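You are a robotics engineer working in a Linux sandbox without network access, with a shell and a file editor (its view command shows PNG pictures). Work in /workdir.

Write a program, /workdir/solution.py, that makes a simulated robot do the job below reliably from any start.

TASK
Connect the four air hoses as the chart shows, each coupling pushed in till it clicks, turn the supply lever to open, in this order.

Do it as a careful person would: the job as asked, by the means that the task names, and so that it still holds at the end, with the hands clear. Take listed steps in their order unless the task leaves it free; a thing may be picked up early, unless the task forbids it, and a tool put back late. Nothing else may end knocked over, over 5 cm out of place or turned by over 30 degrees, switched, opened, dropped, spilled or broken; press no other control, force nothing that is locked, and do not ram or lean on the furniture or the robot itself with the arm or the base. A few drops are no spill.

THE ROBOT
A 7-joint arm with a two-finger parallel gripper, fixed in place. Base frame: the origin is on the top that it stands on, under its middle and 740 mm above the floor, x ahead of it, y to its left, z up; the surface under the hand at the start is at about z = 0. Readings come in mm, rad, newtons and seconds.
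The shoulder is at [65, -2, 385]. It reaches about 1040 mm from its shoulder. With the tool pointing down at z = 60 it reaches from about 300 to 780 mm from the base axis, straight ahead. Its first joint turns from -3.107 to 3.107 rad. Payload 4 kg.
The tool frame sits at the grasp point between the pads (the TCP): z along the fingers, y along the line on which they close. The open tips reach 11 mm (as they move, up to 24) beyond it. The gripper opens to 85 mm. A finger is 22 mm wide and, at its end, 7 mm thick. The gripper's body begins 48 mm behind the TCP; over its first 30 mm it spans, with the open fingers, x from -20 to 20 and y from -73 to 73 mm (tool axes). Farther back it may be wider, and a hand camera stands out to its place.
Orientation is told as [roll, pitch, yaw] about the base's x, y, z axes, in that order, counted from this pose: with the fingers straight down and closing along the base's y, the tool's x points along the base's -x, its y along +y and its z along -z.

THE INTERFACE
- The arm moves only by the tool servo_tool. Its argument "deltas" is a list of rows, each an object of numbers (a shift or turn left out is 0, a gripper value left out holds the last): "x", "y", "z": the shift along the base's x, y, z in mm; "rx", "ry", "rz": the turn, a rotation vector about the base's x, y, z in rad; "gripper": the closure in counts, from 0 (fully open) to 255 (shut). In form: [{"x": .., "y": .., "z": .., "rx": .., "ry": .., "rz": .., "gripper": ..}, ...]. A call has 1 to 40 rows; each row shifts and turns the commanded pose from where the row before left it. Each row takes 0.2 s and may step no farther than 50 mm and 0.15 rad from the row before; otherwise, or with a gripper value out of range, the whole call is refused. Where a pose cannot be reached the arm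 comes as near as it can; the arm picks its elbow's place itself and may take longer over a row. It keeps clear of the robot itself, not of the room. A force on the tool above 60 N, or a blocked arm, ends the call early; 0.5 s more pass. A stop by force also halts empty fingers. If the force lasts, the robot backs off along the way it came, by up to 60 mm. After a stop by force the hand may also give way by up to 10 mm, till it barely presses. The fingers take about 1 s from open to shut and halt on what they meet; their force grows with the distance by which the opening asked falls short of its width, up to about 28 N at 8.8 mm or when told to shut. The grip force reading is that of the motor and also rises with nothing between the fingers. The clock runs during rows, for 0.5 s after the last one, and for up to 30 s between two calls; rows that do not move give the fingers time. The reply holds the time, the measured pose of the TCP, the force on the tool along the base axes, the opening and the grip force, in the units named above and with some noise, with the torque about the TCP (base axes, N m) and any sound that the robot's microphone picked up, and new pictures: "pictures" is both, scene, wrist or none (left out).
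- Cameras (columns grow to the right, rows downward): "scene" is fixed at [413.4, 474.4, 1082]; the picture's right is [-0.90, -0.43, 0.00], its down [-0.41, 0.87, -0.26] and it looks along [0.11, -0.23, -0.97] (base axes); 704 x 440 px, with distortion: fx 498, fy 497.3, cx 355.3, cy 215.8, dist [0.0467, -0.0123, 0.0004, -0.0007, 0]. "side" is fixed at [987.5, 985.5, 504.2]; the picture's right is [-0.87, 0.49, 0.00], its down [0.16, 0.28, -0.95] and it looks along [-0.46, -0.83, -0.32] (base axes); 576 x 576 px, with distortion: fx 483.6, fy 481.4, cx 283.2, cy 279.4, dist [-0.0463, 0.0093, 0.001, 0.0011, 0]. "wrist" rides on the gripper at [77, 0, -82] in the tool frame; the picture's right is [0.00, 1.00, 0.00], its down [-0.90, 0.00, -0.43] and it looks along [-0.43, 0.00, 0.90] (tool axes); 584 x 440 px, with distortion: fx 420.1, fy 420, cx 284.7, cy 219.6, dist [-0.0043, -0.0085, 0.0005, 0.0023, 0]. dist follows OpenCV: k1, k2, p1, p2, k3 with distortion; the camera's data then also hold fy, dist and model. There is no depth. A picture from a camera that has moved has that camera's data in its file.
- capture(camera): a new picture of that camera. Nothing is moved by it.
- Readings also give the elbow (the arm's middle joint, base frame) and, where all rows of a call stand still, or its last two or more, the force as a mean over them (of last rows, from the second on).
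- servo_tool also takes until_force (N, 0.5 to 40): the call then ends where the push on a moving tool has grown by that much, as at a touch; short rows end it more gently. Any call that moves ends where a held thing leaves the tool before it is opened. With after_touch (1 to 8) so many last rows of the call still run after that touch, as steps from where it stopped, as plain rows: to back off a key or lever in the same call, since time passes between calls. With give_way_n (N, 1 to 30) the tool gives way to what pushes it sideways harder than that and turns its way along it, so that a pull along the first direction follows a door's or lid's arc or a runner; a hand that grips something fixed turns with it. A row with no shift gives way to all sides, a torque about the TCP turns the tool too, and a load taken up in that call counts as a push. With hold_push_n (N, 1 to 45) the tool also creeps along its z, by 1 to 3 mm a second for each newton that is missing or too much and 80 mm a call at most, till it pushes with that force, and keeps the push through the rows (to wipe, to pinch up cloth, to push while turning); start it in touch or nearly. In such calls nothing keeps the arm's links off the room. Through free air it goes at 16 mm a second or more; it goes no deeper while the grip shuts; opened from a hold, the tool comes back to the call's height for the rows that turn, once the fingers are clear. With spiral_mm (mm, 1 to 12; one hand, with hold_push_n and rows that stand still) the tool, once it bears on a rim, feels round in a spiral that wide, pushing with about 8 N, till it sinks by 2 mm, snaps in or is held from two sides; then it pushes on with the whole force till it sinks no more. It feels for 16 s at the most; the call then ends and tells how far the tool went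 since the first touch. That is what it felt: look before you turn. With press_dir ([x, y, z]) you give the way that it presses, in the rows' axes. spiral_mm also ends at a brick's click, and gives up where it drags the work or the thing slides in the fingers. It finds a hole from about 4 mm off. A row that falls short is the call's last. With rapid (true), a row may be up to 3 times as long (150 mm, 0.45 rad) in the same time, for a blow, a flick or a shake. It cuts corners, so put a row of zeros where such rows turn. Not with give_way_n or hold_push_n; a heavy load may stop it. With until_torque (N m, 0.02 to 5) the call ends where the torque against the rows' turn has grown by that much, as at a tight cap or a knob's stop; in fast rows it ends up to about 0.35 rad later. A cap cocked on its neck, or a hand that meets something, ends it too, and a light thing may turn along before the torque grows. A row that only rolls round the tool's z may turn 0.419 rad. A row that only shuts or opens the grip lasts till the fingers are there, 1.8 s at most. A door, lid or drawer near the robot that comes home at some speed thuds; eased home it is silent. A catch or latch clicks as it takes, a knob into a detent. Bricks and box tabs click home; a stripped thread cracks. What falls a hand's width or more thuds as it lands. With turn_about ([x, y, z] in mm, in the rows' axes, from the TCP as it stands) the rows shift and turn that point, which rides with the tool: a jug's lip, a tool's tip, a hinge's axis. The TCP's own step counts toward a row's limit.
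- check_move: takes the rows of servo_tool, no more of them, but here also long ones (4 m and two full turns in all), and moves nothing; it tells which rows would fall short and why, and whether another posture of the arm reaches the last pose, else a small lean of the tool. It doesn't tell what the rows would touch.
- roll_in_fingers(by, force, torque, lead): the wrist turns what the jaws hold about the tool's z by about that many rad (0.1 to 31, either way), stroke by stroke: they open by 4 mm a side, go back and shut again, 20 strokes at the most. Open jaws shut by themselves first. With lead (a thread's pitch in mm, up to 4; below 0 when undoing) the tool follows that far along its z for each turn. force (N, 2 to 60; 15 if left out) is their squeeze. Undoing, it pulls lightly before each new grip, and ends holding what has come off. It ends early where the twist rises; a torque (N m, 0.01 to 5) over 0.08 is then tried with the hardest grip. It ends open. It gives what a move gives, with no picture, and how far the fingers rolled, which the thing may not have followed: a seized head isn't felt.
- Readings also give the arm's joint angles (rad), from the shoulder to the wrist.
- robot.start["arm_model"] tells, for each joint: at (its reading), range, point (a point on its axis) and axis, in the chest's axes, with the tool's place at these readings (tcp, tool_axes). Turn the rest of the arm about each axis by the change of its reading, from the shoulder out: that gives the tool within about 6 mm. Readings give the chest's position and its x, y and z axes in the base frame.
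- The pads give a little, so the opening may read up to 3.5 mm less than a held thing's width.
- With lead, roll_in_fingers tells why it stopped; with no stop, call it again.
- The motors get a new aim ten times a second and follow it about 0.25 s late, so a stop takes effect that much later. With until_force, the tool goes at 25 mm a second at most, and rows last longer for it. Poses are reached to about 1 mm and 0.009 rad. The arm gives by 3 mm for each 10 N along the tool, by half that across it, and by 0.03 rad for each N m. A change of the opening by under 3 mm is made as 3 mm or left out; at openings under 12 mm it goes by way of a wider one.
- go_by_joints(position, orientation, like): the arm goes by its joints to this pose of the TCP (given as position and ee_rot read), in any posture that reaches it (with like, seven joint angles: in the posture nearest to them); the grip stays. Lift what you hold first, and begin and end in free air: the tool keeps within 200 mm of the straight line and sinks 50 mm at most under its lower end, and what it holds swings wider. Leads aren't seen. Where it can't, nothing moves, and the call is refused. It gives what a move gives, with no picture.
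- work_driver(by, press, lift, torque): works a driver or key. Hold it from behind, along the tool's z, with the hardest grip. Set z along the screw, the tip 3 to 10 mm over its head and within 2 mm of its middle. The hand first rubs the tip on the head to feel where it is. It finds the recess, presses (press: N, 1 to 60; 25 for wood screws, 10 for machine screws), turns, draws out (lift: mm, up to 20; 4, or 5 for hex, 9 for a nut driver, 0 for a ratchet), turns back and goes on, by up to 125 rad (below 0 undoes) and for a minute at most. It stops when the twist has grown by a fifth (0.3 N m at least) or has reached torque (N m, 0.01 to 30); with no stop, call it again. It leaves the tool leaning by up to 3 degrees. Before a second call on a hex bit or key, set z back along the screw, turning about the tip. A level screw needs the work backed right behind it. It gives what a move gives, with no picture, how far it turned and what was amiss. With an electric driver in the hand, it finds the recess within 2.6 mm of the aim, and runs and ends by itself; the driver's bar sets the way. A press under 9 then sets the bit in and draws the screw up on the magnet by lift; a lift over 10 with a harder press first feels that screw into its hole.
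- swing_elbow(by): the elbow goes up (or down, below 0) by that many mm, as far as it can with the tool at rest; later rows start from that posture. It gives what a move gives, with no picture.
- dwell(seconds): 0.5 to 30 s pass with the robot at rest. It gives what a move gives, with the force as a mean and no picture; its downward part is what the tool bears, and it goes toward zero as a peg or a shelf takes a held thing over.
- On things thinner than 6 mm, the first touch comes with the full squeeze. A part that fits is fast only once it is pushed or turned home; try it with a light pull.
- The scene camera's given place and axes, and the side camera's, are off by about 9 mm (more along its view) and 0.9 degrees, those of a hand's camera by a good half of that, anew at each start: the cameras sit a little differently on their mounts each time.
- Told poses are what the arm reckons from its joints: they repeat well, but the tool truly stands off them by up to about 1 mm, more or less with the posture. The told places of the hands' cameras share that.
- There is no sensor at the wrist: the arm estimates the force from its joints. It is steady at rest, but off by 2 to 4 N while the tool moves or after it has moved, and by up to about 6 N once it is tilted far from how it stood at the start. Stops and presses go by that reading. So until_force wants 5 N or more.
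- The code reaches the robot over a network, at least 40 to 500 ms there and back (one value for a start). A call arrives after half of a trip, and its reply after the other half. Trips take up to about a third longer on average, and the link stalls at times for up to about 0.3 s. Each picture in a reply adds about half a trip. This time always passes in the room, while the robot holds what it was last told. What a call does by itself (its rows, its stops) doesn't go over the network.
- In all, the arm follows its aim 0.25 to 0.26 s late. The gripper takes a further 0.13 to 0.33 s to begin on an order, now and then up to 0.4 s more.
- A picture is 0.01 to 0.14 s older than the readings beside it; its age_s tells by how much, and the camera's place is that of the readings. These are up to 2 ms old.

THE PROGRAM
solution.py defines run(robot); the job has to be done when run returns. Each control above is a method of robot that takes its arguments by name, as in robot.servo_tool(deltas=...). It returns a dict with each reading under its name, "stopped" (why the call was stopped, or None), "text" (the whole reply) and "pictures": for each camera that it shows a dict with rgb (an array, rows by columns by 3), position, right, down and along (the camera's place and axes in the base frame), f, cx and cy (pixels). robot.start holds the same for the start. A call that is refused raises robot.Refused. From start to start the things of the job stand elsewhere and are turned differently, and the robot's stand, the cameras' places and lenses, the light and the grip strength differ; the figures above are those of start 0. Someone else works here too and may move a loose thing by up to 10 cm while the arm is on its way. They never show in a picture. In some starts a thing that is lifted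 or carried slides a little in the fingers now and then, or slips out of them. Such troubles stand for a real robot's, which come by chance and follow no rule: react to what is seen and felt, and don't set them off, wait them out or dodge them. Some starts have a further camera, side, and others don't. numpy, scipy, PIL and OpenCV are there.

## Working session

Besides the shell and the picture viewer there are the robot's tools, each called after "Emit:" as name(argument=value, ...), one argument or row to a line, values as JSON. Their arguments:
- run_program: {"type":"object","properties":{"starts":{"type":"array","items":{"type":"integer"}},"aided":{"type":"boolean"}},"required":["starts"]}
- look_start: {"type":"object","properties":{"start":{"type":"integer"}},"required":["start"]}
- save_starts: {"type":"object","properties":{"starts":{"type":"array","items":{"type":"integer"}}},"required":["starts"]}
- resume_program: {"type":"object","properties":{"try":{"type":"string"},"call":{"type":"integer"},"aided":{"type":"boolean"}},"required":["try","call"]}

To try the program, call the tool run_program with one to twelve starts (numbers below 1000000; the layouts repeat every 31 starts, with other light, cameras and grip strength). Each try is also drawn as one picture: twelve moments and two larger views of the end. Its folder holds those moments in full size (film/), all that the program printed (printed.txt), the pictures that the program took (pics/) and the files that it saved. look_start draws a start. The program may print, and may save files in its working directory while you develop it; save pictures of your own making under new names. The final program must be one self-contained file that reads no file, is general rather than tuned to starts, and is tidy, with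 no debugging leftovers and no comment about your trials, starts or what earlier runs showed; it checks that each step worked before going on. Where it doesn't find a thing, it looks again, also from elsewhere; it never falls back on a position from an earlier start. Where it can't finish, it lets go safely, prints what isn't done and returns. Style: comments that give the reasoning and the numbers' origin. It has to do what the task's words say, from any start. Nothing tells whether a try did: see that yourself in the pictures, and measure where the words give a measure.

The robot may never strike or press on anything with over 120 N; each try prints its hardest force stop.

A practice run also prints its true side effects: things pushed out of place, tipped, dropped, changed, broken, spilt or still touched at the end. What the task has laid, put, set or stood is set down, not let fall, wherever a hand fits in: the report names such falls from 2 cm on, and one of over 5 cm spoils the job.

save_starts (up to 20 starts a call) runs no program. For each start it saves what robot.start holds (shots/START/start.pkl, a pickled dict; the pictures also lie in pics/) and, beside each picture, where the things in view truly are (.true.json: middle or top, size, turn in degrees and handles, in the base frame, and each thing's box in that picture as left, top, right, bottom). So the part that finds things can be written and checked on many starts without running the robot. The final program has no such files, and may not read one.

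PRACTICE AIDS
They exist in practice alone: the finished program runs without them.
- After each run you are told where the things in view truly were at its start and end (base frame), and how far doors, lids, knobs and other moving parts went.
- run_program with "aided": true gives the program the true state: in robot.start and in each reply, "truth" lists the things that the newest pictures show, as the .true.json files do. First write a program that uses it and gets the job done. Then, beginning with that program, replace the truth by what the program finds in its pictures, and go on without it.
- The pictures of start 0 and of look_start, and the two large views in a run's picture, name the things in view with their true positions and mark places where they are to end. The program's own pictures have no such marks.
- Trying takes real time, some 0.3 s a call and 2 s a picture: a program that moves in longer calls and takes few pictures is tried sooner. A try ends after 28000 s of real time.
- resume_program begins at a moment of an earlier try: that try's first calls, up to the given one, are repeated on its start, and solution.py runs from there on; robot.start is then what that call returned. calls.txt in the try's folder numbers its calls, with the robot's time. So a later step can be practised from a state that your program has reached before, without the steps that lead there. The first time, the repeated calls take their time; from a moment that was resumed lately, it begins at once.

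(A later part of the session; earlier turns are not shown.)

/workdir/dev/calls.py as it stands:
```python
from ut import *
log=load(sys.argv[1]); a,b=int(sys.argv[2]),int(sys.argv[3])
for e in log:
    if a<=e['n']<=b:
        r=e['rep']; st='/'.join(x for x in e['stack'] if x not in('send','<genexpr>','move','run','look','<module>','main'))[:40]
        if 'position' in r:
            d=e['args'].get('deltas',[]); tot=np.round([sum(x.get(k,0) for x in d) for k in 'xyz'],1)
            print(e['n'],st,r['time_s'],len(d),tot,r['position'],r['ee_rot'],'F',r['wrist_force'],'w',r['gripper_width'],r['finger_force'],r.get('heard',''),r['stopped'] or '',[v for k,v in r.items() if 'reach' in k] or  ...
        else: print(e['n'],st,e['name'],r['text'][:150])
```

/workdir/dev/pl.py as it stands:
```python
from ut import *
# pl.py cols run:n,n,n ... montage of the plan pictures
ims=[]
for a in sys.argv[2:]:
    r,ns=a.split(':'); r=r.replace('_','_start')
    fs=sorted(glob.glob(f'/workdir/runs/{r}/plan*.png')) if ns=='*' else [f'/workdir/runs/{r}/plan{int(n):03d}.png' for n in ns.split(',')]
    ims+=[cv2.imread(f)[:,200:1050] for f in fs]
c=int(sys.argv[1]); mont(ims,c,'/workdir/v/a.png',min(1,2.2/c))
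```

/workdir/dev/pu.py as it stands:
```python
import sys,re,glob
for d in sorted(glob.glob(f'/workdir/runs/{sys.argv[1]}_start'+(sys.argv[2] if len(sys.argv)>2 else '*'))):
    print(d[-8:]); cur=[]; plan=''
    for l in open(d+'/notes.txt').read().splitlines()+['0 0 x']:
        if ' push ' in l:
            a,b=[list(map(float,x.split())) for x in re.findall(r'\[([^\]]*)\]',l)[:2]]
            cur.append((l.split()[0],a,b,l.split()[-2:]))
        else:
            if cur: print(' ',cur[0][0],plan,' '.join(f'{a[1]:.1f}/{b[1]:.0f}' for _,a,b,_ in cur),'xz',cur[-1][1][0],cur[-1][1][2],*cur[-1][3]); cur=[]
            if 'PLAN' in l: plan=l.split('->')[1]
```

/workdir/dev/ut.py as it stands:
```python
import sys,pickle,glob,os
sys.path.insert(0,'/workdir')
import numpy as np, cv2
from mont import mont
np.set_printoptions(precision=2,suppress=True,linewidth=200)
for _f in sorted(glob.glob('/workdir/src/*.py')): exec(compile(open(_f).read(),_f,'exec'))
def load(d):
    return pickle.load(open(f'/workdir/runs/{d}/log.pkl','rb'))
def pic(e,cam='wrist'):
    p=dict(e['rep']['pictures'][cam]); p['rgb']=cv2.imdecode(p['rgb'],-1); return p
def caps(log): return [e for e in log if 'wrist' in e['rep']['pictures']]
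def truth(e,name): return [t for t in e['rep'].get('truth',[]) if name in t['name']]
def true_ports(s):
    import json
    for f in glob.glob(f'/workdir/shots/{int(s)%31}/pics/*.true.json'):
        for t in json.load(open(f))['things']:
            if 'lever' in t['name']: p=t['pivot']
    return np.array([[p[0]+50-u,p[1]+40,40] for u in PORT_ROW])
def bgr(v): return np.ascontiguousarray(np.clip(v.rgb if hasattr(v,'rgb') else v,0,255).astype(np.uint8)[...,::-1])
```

View /workdir/v/a.png

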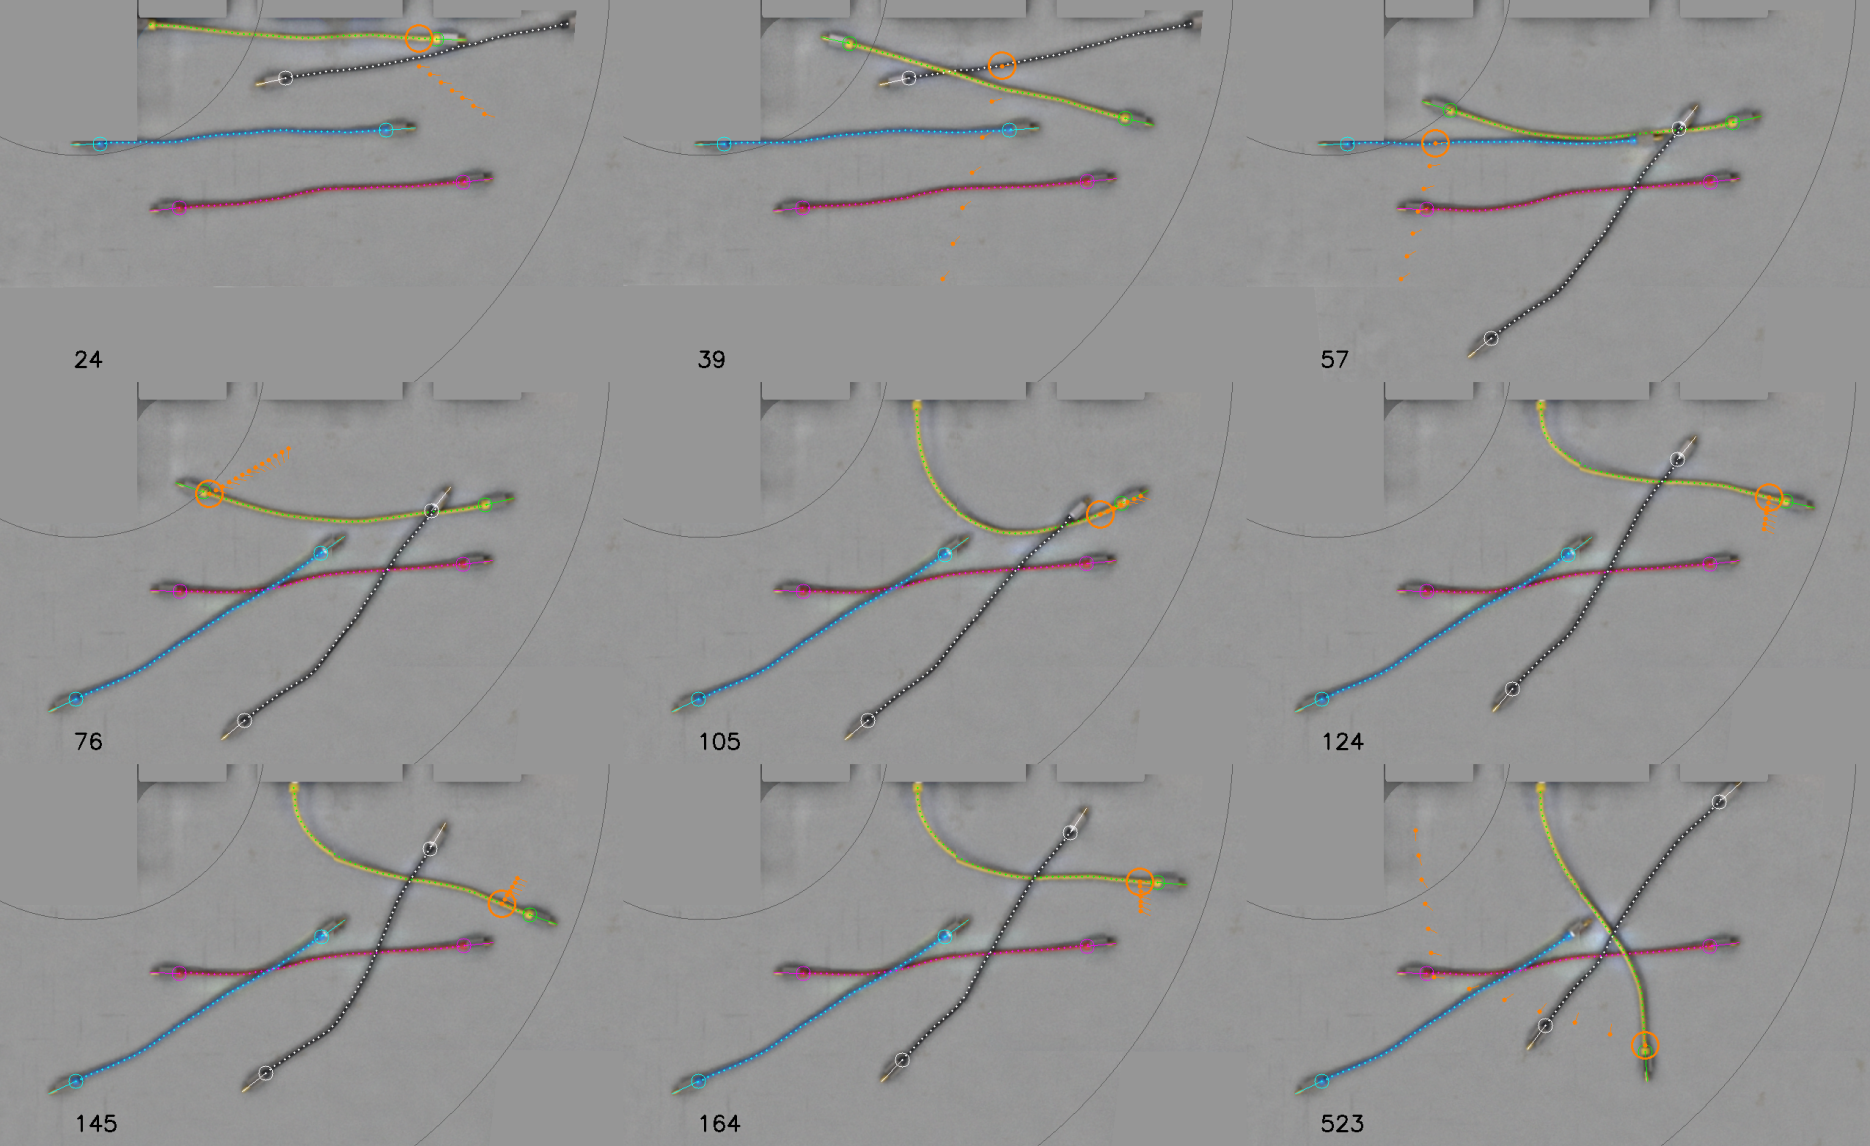

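```bash
cd /workdir/dev; python pl.py 3 016_0:43,72,89,106,134,160,189,206,231; sed -n 1,200p ../runs/016_start0/notes.txt | awk '$1>=43 && $1<=190' | grep -v PLAN | cut -c1-120 | head -70
```

```text
45 71.9 confirm [-1.8 -0.3  0. ] 0.35 0.0 30.59
50 79.8 grip 11.5 [-0.  -0.1 -0.4 -0.   0.   0. ] [2.2 0.9 3.2]
55 90.8 push [-0.1  6.8  0.8] [ 2.7  7.9 -0.3] 11.5 None
56 92.1 push [0.  6.4 0.9] [ 2.1 10.2 -1.2] 11.5 None
57 93.4 push [0.  5.4 1. ] [ 2.2 13.8 -0.7] 11.5 None
58 94.7 push [0.  5.  1.3] [ 1.5 16.8 -1.7] 11.5 None
59 96.0 push [-0.3  2.7  1.6] [ 1.  19.  -0.7] 11.5 None
60 97.2 push [0.1 1.9 1.6] [ 0.7 22.6  0.4] 11.5 None
61 98.5 push [0.1 1.5 1.8] [ 2.4 27.5 -0.1] 11.5 None
62 99.8 push [ 0.5 -2.4  0.4] [ 5.8 28.5 -4.6] 11.5 snap
74 119.8 confirm [0. 0. 0.] -3.0 0.0 52.74
79 127.5 grip 4.4 [ 0.5 -0.1  0.2 -0.  -0.  -0. ] [ 1.3 -0.1  1.2]
91 151.7 confirm [0.3 0.4 0. ] 0.0 0.0 116.42
96 159.2 grip 3.9 [-0.  -0.  -0.4  0.  -0.   0. ] [2.7 1.1 1.1]
108 182.6 confirm [-0.1  0.2  0. ] -0.25 0.0 260.56
113 190.2 grip 11.5 [-0.1  0.2 -0.2 -0.   0.   0. ] [2.3 0.5 0.3]
118 202.6 push [0.6 7.3 0.3] [ 3.2  8.9 -0.8] 11.5 None
119 203.8 push [0.7 4.3 0.4] [2.1 9.3 0. ] 11.5 None
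120 205.1 push [0.6 3.7 0.4] [ 1.3 14.2 -0.9] 11.5 None
121 206.4 push [0.6 2.7 1.1] [ 2.7 18.   0.8] 11.5 None
122 207.7 push [ 0.5 -2.1  0.8] [ 1.8 19.4  0.3] 11.5 snap
136 227.3 confirm [-0.1 -0.7  0. ] -0.88 0.0 76.73
141 234.6 grip 11.5 [-0.3  0.5 -0.1 -0.   0.   0. ] [ 2.2 -0.5  2.1]
146 245.6 push [1.  5.3 1.1] [0.7 7.5 0.3] 11.5 None
147 246.9 push [0.8 4.  1.4] [ 0.9 12.4  0.6] 11.5 None
148 248.1 push [1.  2.7 1.1] [ 0.5 18.9  1.3] 11.5 None
149 249.4 push [1.7 1.8 1.2] [-1.3 22.6  0.8] 11.5 None
150 250.7 push [ 0.8 -2.   0.7] [-2.1 23.8 -1.9] 11.5 snap
162 270.5 confirm [-0.6  0.1  0. ] 0.41 0.0 59.92
167 278.0 grip 11.5 [1.1 0.3 0.3 0.  0.  0. ] [ 1.3 -0.5  2.1]
172 288.2 push [-0.1  5.1 -0. ] [ 2.7  8.6 -0.5] 11.5 None
173 289.4 push [0.  4.1 0.1] [ 3.8 11.5  1.1] 11.5 None
174 290.7 push [0.4 3.2 0.5] [ 3.7 16.5 -0.5] 11.5 None
175 292.2 push [ 0.3 -2.1  0.7] [ 4.9 16.4 -1.6] 11.5 snap
185 307.7 check 1 None
187 309.5 check 1 None
189 311.3 check 1 None
```

View /workdir/v/a.png

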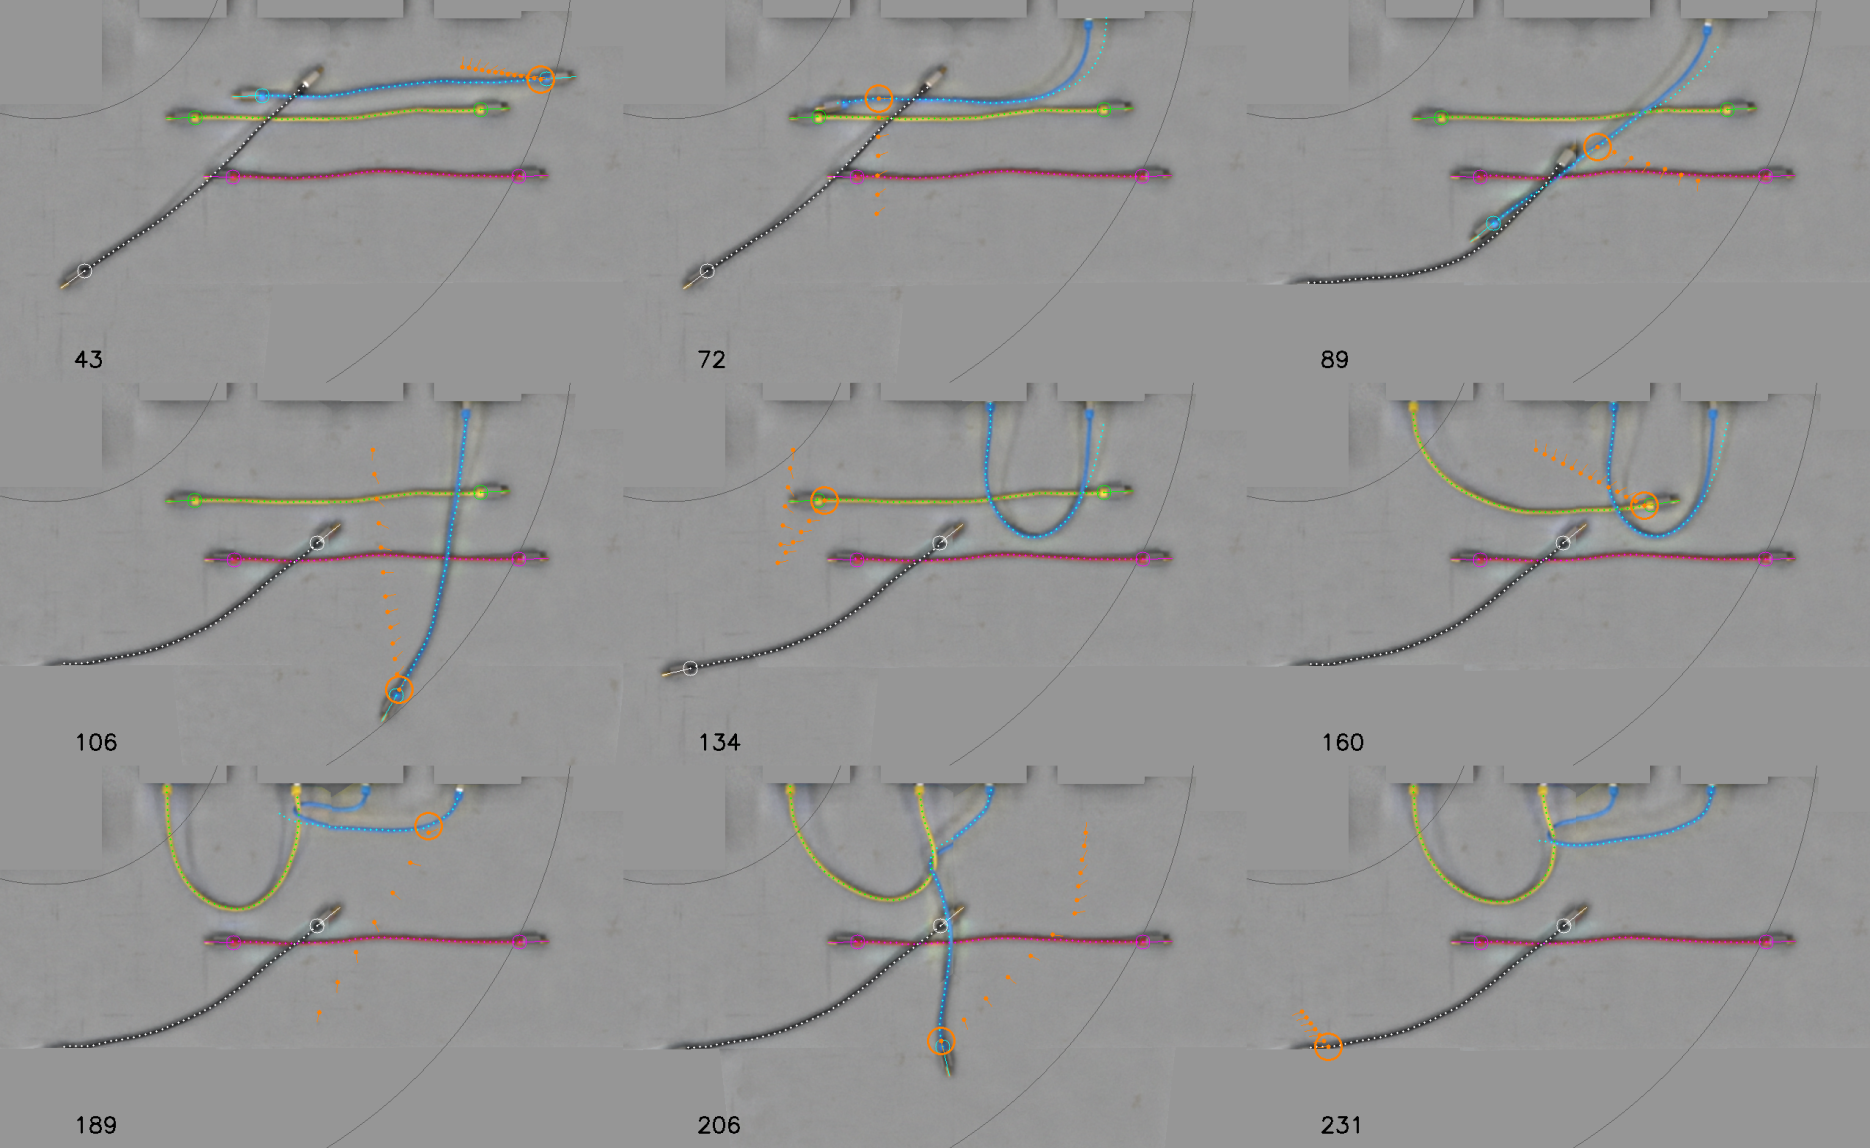

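```bash
cd /workdir/dev; python pl.py 3 016_10:24,41,70,89,111,209,281,305,341; python calls.py 016_start10 283 297 | cut -c1-170;  python calls.py 016_start10 346 358 | cut -c1-170; python pu.py 016 | cut -c1-150
```

```text
283 look_at/look_down/confirm/take/carry_out capture taken
284 take/carry_out/connect_hoses 464.7 2 [ 49.9 -12.7  -5. ] [574.4, 387.0, 155.6] [0.003, -0.002, 2.918] F [-0.5, 0.3, 0.2] w 20.8 0.0    
285 settle/take/carry_out 466.1 4 [   0.    0. -114.] [574.4, 387.9, 41.3] [0.003, -0.002, 2.92] F [-0.1, -0.4, 0.3] w 20.8 0.0    
286 settle/take/carry_out 466.9 1 [ 0.3 -0.7 -0.3] [574.7, 386.4, 41.2] [0.001, -0.002, 2.92] F [-0.6, 0.5, 0.6] w 20.8 0.0    
287 take/carry_out/connect_hoses 468.4 2 [  0.    0.  -16.5] [574.7, 386.5, 24.9] [0.003, -0.002, 2.92] F [-0.7, -0.6, 0.5] w 20.8 0.0    
288 grip/take/carry_out/connect_hoses 469.8 1 [0 0 0] [574.7, 386.6, 25.1] [0.003, -0.002, 2.92] F [-0.7, -0.5, 0.4] w 11.6 29.6    
289 carry_out/connect_hoses 474.6 21 [-153.7 -207.6   49.5] [421.3, 179.1, 74.9] [0.0, 0.0, 1.571] F [0.0, 0.6, -0.1] w 11.6 29.5    
290 settle/insert/carry_out 475.6 2 [  0.  -12.5 -15.4] [420.5, 166.2, 59.2] [0.001, 0.002, 1.572] F [-0.1, -0.2, 0.1] w 11.6 29.8    
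291 settle/insert/carry_out 476.5 1 [ 0.6  0.8 -0.6] [421.6, 167.4, 57.9] [0.001, 0.002, 1.572] F [-2.0, -0.4, 0.8] w 11.6 29.8    
292 insert/carry_out/connect_hoses 478.1 5 [  0. -16.   0.] [421.8, 158.4, 59.5] [0.0, -0.014, 1.581] F [-0.1, 11.6, -2.1] w 11.6 30.4    
293 push/insert/carry_out 479.5 4 [ 0. -4.  0.] [422.0, 158.3, 60.0] [-0.003, -0.009, 1.569] F [-0.2, 17.0, -1.3] w 11.6 30.2    
294 ease_off/insert/carry_out 480.3 1 [-0.   9.3  0. ] [422.1, 158.4, 59.8] [0.0, -0.005, 1.571] F [-1.4, 3.8, 0.8] w 11.6 30.3    
295 carry_out/connect_hoses 481.3 2 [-0. 25.  0.] [421.8, 181.3, 58.4] [0.0, 0.0, 1.569] F [-0.4, -1.0, -0.3] w 11.6 30.1    
296 carry_out/connect_hoses 483.6 8 [51.3 67.7 15.4] [472.7, 249.5, 73.3] [-0.002, -0.004, 2.229] F [-1.1, -0.7, -0.7] w 11.2 29.2    
297 lay_down/carry_out/connect_hoses 486.2 2 [  0.   0. -48.] [472.9, 249.5, 25.9] [-0.005, -0.005, 2.227] F [-0.6, -0.2, 0.0] w 11.2 29.7    
346 settle/take/carry_out 557.5 1 [-0.6  0.2  0.6] [224.1, 449.4, 41.3] [0.002, -0.002, -0.789] F [-1.2, -0.4, -0.5] w 21.2 0.1    
347 take/carry_out/connect_hoses 558.9 2 [  0.    0.  -16.5] [223.6, 448.5, 24.1] [0.002, -0.002, -0.791] F [-1.0, 0.2, 1.6] w 21.2 0.1    
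348 grip/take/carry_out/connect_hoses 560.3 1 [0 0 0] [223.8, 448.9, 24.3] [0.002, -0.002, -0.8] F [-0.2, 0.4, -0.1] w 11.6 29.6    
349 carry_out/connect_hoses 569.0 40 [ 399.1 -218.    49.5] [623.1, 230.8, 74.6] [-0.003, 0.004, 2.105] F [-0.5, 0.2, -0.7] w 11.6 29.4    
350 carry_out/connect_hoses 570.8 6 [ -3.7 -51.7   0. ] [619.4, 178.8, 73.9] [-0.003, -0.002, 1.571] F [0.0, 0.5, -1.1] w 11.6 30.5    
351 settle/insert/carry_out 571.8 2 [  0.  -12.5 -15.4] [619.3, 166.8, 58.1] [-0.003, -0.002, 1.574] F [-0.6, 0.5, 0.4] w 11.6 29.5    
352 settle/insert/carry_out 572.6 1 [0.7 0.3 0.5] [620.6, 167.4, 59.3] [0.0, 0.005, 1.566] F [-0.7, 0.8, -1.1] w 11.6 29.6    
353 insert/carry_out/connect_hoses 574.2 5 [  0. -16.   0.] [620.0, 158.8, 59.8] [-0.002, -0.007, 1.572] F [0.3, 8.7, -0.1] w 11.6 30.4    
354 push/insert/carry_out 575.4 3 [ 0. -4.  0.] [620.0, 158.8, 60.0] [-0.002, -0.01, 1.574] F [-0.3, 12.2, 0.5] w 11.6 29.7    
355 push/insert/carry_out 576.6 3 [ 0. -4.  0.] [619.7, 158.6, 60.8] [0.004, -0.003, 1.576] F [0.1, 18.2, -0.2] w 11.6 29.8    
356 ease_off/insert/carry_out 577.5 1 [-0.  13.5  0. ] [619.1, 157.1, 58.7] [0.003, 0.002, 1.567] F [-1.2, 1.4, 0.6] w 11.6 29.6    
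357 carry_out/connect_hoses 578.6 2 [-0. 25.  0.] [620.5, 181.9, 59.3] [0.0, 0.003, 1.567] F [-0.1, -2.1, -0.4] w 11.6 29.6    
358 carry_out/connect_hoses 581.6 12 [  7.3 101.3  15.4] [628.6, 283.1, 74.2] [0.002, 0.002, 2.608] F [-1.3, -1.2, -0.8] w 11.6 30.0    
6_start0
  55  ('blue', 1) 6.8/8 6.4/10 5.4/14 5.0/17 2.7/19 1.9/23 1.5/28 -2.4/28 xz 0.5 0.4 11.5 snap
  118  ('blue', 2) 7.3/9 4.3/9 3.7/14 2.7/18 -2.1/19 xz 0.5 0.8 11.5 snap
  146  ('yellow', 7) 5.3/8 4.0/12 2.7/19 1.8/23 -2.0/24 xz 0.8 0.7 11.5 snap
  172  ('yellow', 5) 5.1/9 4.1/12 3.2/16 -2.1/16 xz 0.3 0.7 11.5 snap
  218  ('blue', 1) 7.7/7 4.7/8 4.1/13 3.3/17 2.4/20 -1.9/19 xz 0.2 0.5 11.5 snap
  260  ('red', 3) 6.7/7 5.7/12 4.9/16 -0.3/15 xz 0.3 0.6 11.5 snap
  283  ('red', 6) 5.6/7 4.7/10 3.2/15 -1.6/14 xz 0.7 0.3 11.5 snap
  309  ('black', 0) 6.9/8 4.2/9 3.8/12 2.9/13 2.4/18 2.2/23 1.8/26 1.4/29 -2.7/29 xz 0.2 -0.5 11.3 snap
  352  ('black', 4) 6.8/10 5.8/14 4.4/19 -1.6/15 xz 1.0 0.8 11.5 snap
6_start1
  66  ('blue', 2) 7.2/5 6.2/10 5.7/14 4.9/17 -0.3/15 xz 0.1 0.5 11.5 snap
  91  ('blue', 1) 8.4/6 5.6/6 5.0/9 4.7/13 3.9/16 3.4/19 3.0/24 2.5/28 -1.7/28 xz -0.4 -0.4 11.2 snap
  136  ('yellow', 7) 6.7/7 5.2/13 0.5/10 xz 0.4 0.8 11.5 snap
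  159  ('yellow', 5) 7.5/7 6.6/10 5.7/16 0.9/14 xz -0.2 0.2 11.2 snap
  192  ('black', 4) 6.6/6 5.9/10 4.9/13 4.0/18 -0.5/18 xz -0.3 -0.0 11.2 snap
  225  ('black', 0) 9.2/6 6.5/8 5.8/10 5.6/13 5.6/17 4.3/20 3.9/25 3.9/27 3.8/28 3.3/2 6.9/4 6.9/8 6.5/10 5.9/13 5.2/17 2.8/17 2.7/20 2.4/24 -1.6/24 x
  276  ('red', 6) 6.4/6 5.4/12 4.2/16 -1.0/15 xz 0.3 0.1 11.5 snap
  309  ('red', 3) 6.8/6 6.3/10 5.3/13 4.2/15 2.5/19 -1.4/20 xz -0.1 1.0 11.5 snap
_start10
  53  ('black', 4) 7.1/6 6.4/11 5.7/15 5.3/19 2.8/21 -1.3/21 xz -0.9 0.3 11.2 snap
  124  ('black', 0) 10.1/7 7.4/10 6.8/12 6.3/15 6.1/18 3.6/20 3.3/23 2.8/26 -1.4/27 xz -1.2 0.1 11.2 snap
  154  ('blue', 1) 9.0/8 6.3/9 5.6/12 4.9/15 4.0/18 2.8/20 -1.1/21 xz -1.4 0.6 11.6 snap
  195  ('blue', 2) 7.6/7 6.8/11 6.2/14 5.3/16 0.1/15 xz -1.2 0.7 11.6 snap
  238  ('yellow', 5) 6.4/7 5.5/12 4.7/14 3.7/19 2.6/21 -1.2/23 xz -1.0 0.3 11.6 snap
  265  ('yellow', 7) 7.7/8 6.6/13 5.9/18 3.0/20 -1.0/20 xz -0.2 0.2 11.6 snap
  293  ('red', 6) 13.3/17 xz 0.9 1.4 11.6 None
  317  ('red', 6) 6.5/9 6.3/14 4.9/20 4.2/24 3.2/30 2.8/35 6.6/5 6.2/12 5.4/17 0.4/16 xz -0.2 0.6 11.6 snap
  354  ('red', 3) 13.7/12 13.5/18 xz -0.3 2.2 11.6 None
  377  ('red', 3) 8.6/8 5.6/10 5.2/12 4.8/16 2.4/20 -1.5/18 xz -1.2 -0.1 11.2 snap
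_start13
  36  ('black', 0) 8.1/7 5.1/7 4.6/10 3.6/14 2.6/18 -1.9/18 xz -0.4 0.4 11.7 snap
  61  ('black', 4) 6.8/10 5.9/14 5.3/19 2.3/19 -1.8/20 xz -0.2 0.2 11.7 snap
  87  ('blue', 1) 6.2/6 5.3/10 4.9/14 3.9/17 -1.3/16 xz -0.3 0.7 11.7 snap
  113  ('blue', 2) 6.5/7 5.5/12 4.8/16 2.9/19 1.9/23 -1.9/23 xz -0.4 -0.0 11.7 snap
  140  ('yellow', 7) 5.4/9 4.4/14 2.1/18 -2.4/18 xz -0.5 0.4 11.7 snap
  182  ('yellow', 5) 6.9/9 4.0/10 2.8/15 1.8/19 -2.6/20 xz -0.4 0.2 11.7 snap
  208  ('red', 6) 5.8/8 5.0/13 3.4/16 -1.9/15 xz -0.7 0.4 11.7 snap
  233  ('red', 3) 5.4/6 4.2/11 3.5/16 1.9/20 -2.1/21 xz -0.4 0.4 11.7 snap
_start16
  88  ('yellow', 5) 6.1/7 5.1/13 4.0/20 -1.4/16 xz -0.5 0.4 11.6 snap
  535  ('yellow', 7) 7.1/10 6.1/17 3.3/20 -1.0/19 xz 0.2 1.0 11.6 snap
  564  ('black', 0) 8.5/8 5.8/10 5.2/13 4.2/15 3.7/19 -1.5/18 xz -0.2 0.3 11.6 snap
  612  ('black', 4) 6.5/11 5.7/15 1.0/13 xz 0.6 -0.4 11.6 snap
  638  ('blue', 2) 6.6/7 5.7/13 5.3/18 2.4/20 -1.3/21 xz 0.2 0.2 11.6 snap
  665  ('blue', 1) 6.7/7 6.3/10 5.4/15 4.7/18 -1.1/15 xz 0.1 -0.0 11.6 snap
  690  ('red', 6) 5.8/9 4.6/15 -0.3/12 xz 0.0 -0.2 11.6 snap
  715  ('red', 3) 7.3/10 6.0/14 5.1/19 0.9/18 xz 0.2 0.2 11.6 snap
6_start3Traceback (most recent call last):
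  File "/workdir/dev/pu.py", line 4, in <module>
    for l in open(d+'/notes.txt').read().splitlines()+['0 0 x']:
             ~~~~^^^^^^^^^^^^^^^^
FileNotFoundError: [Errno 2] No such file or directory: '/workdir/runs/016_start3/notes.txt'
```

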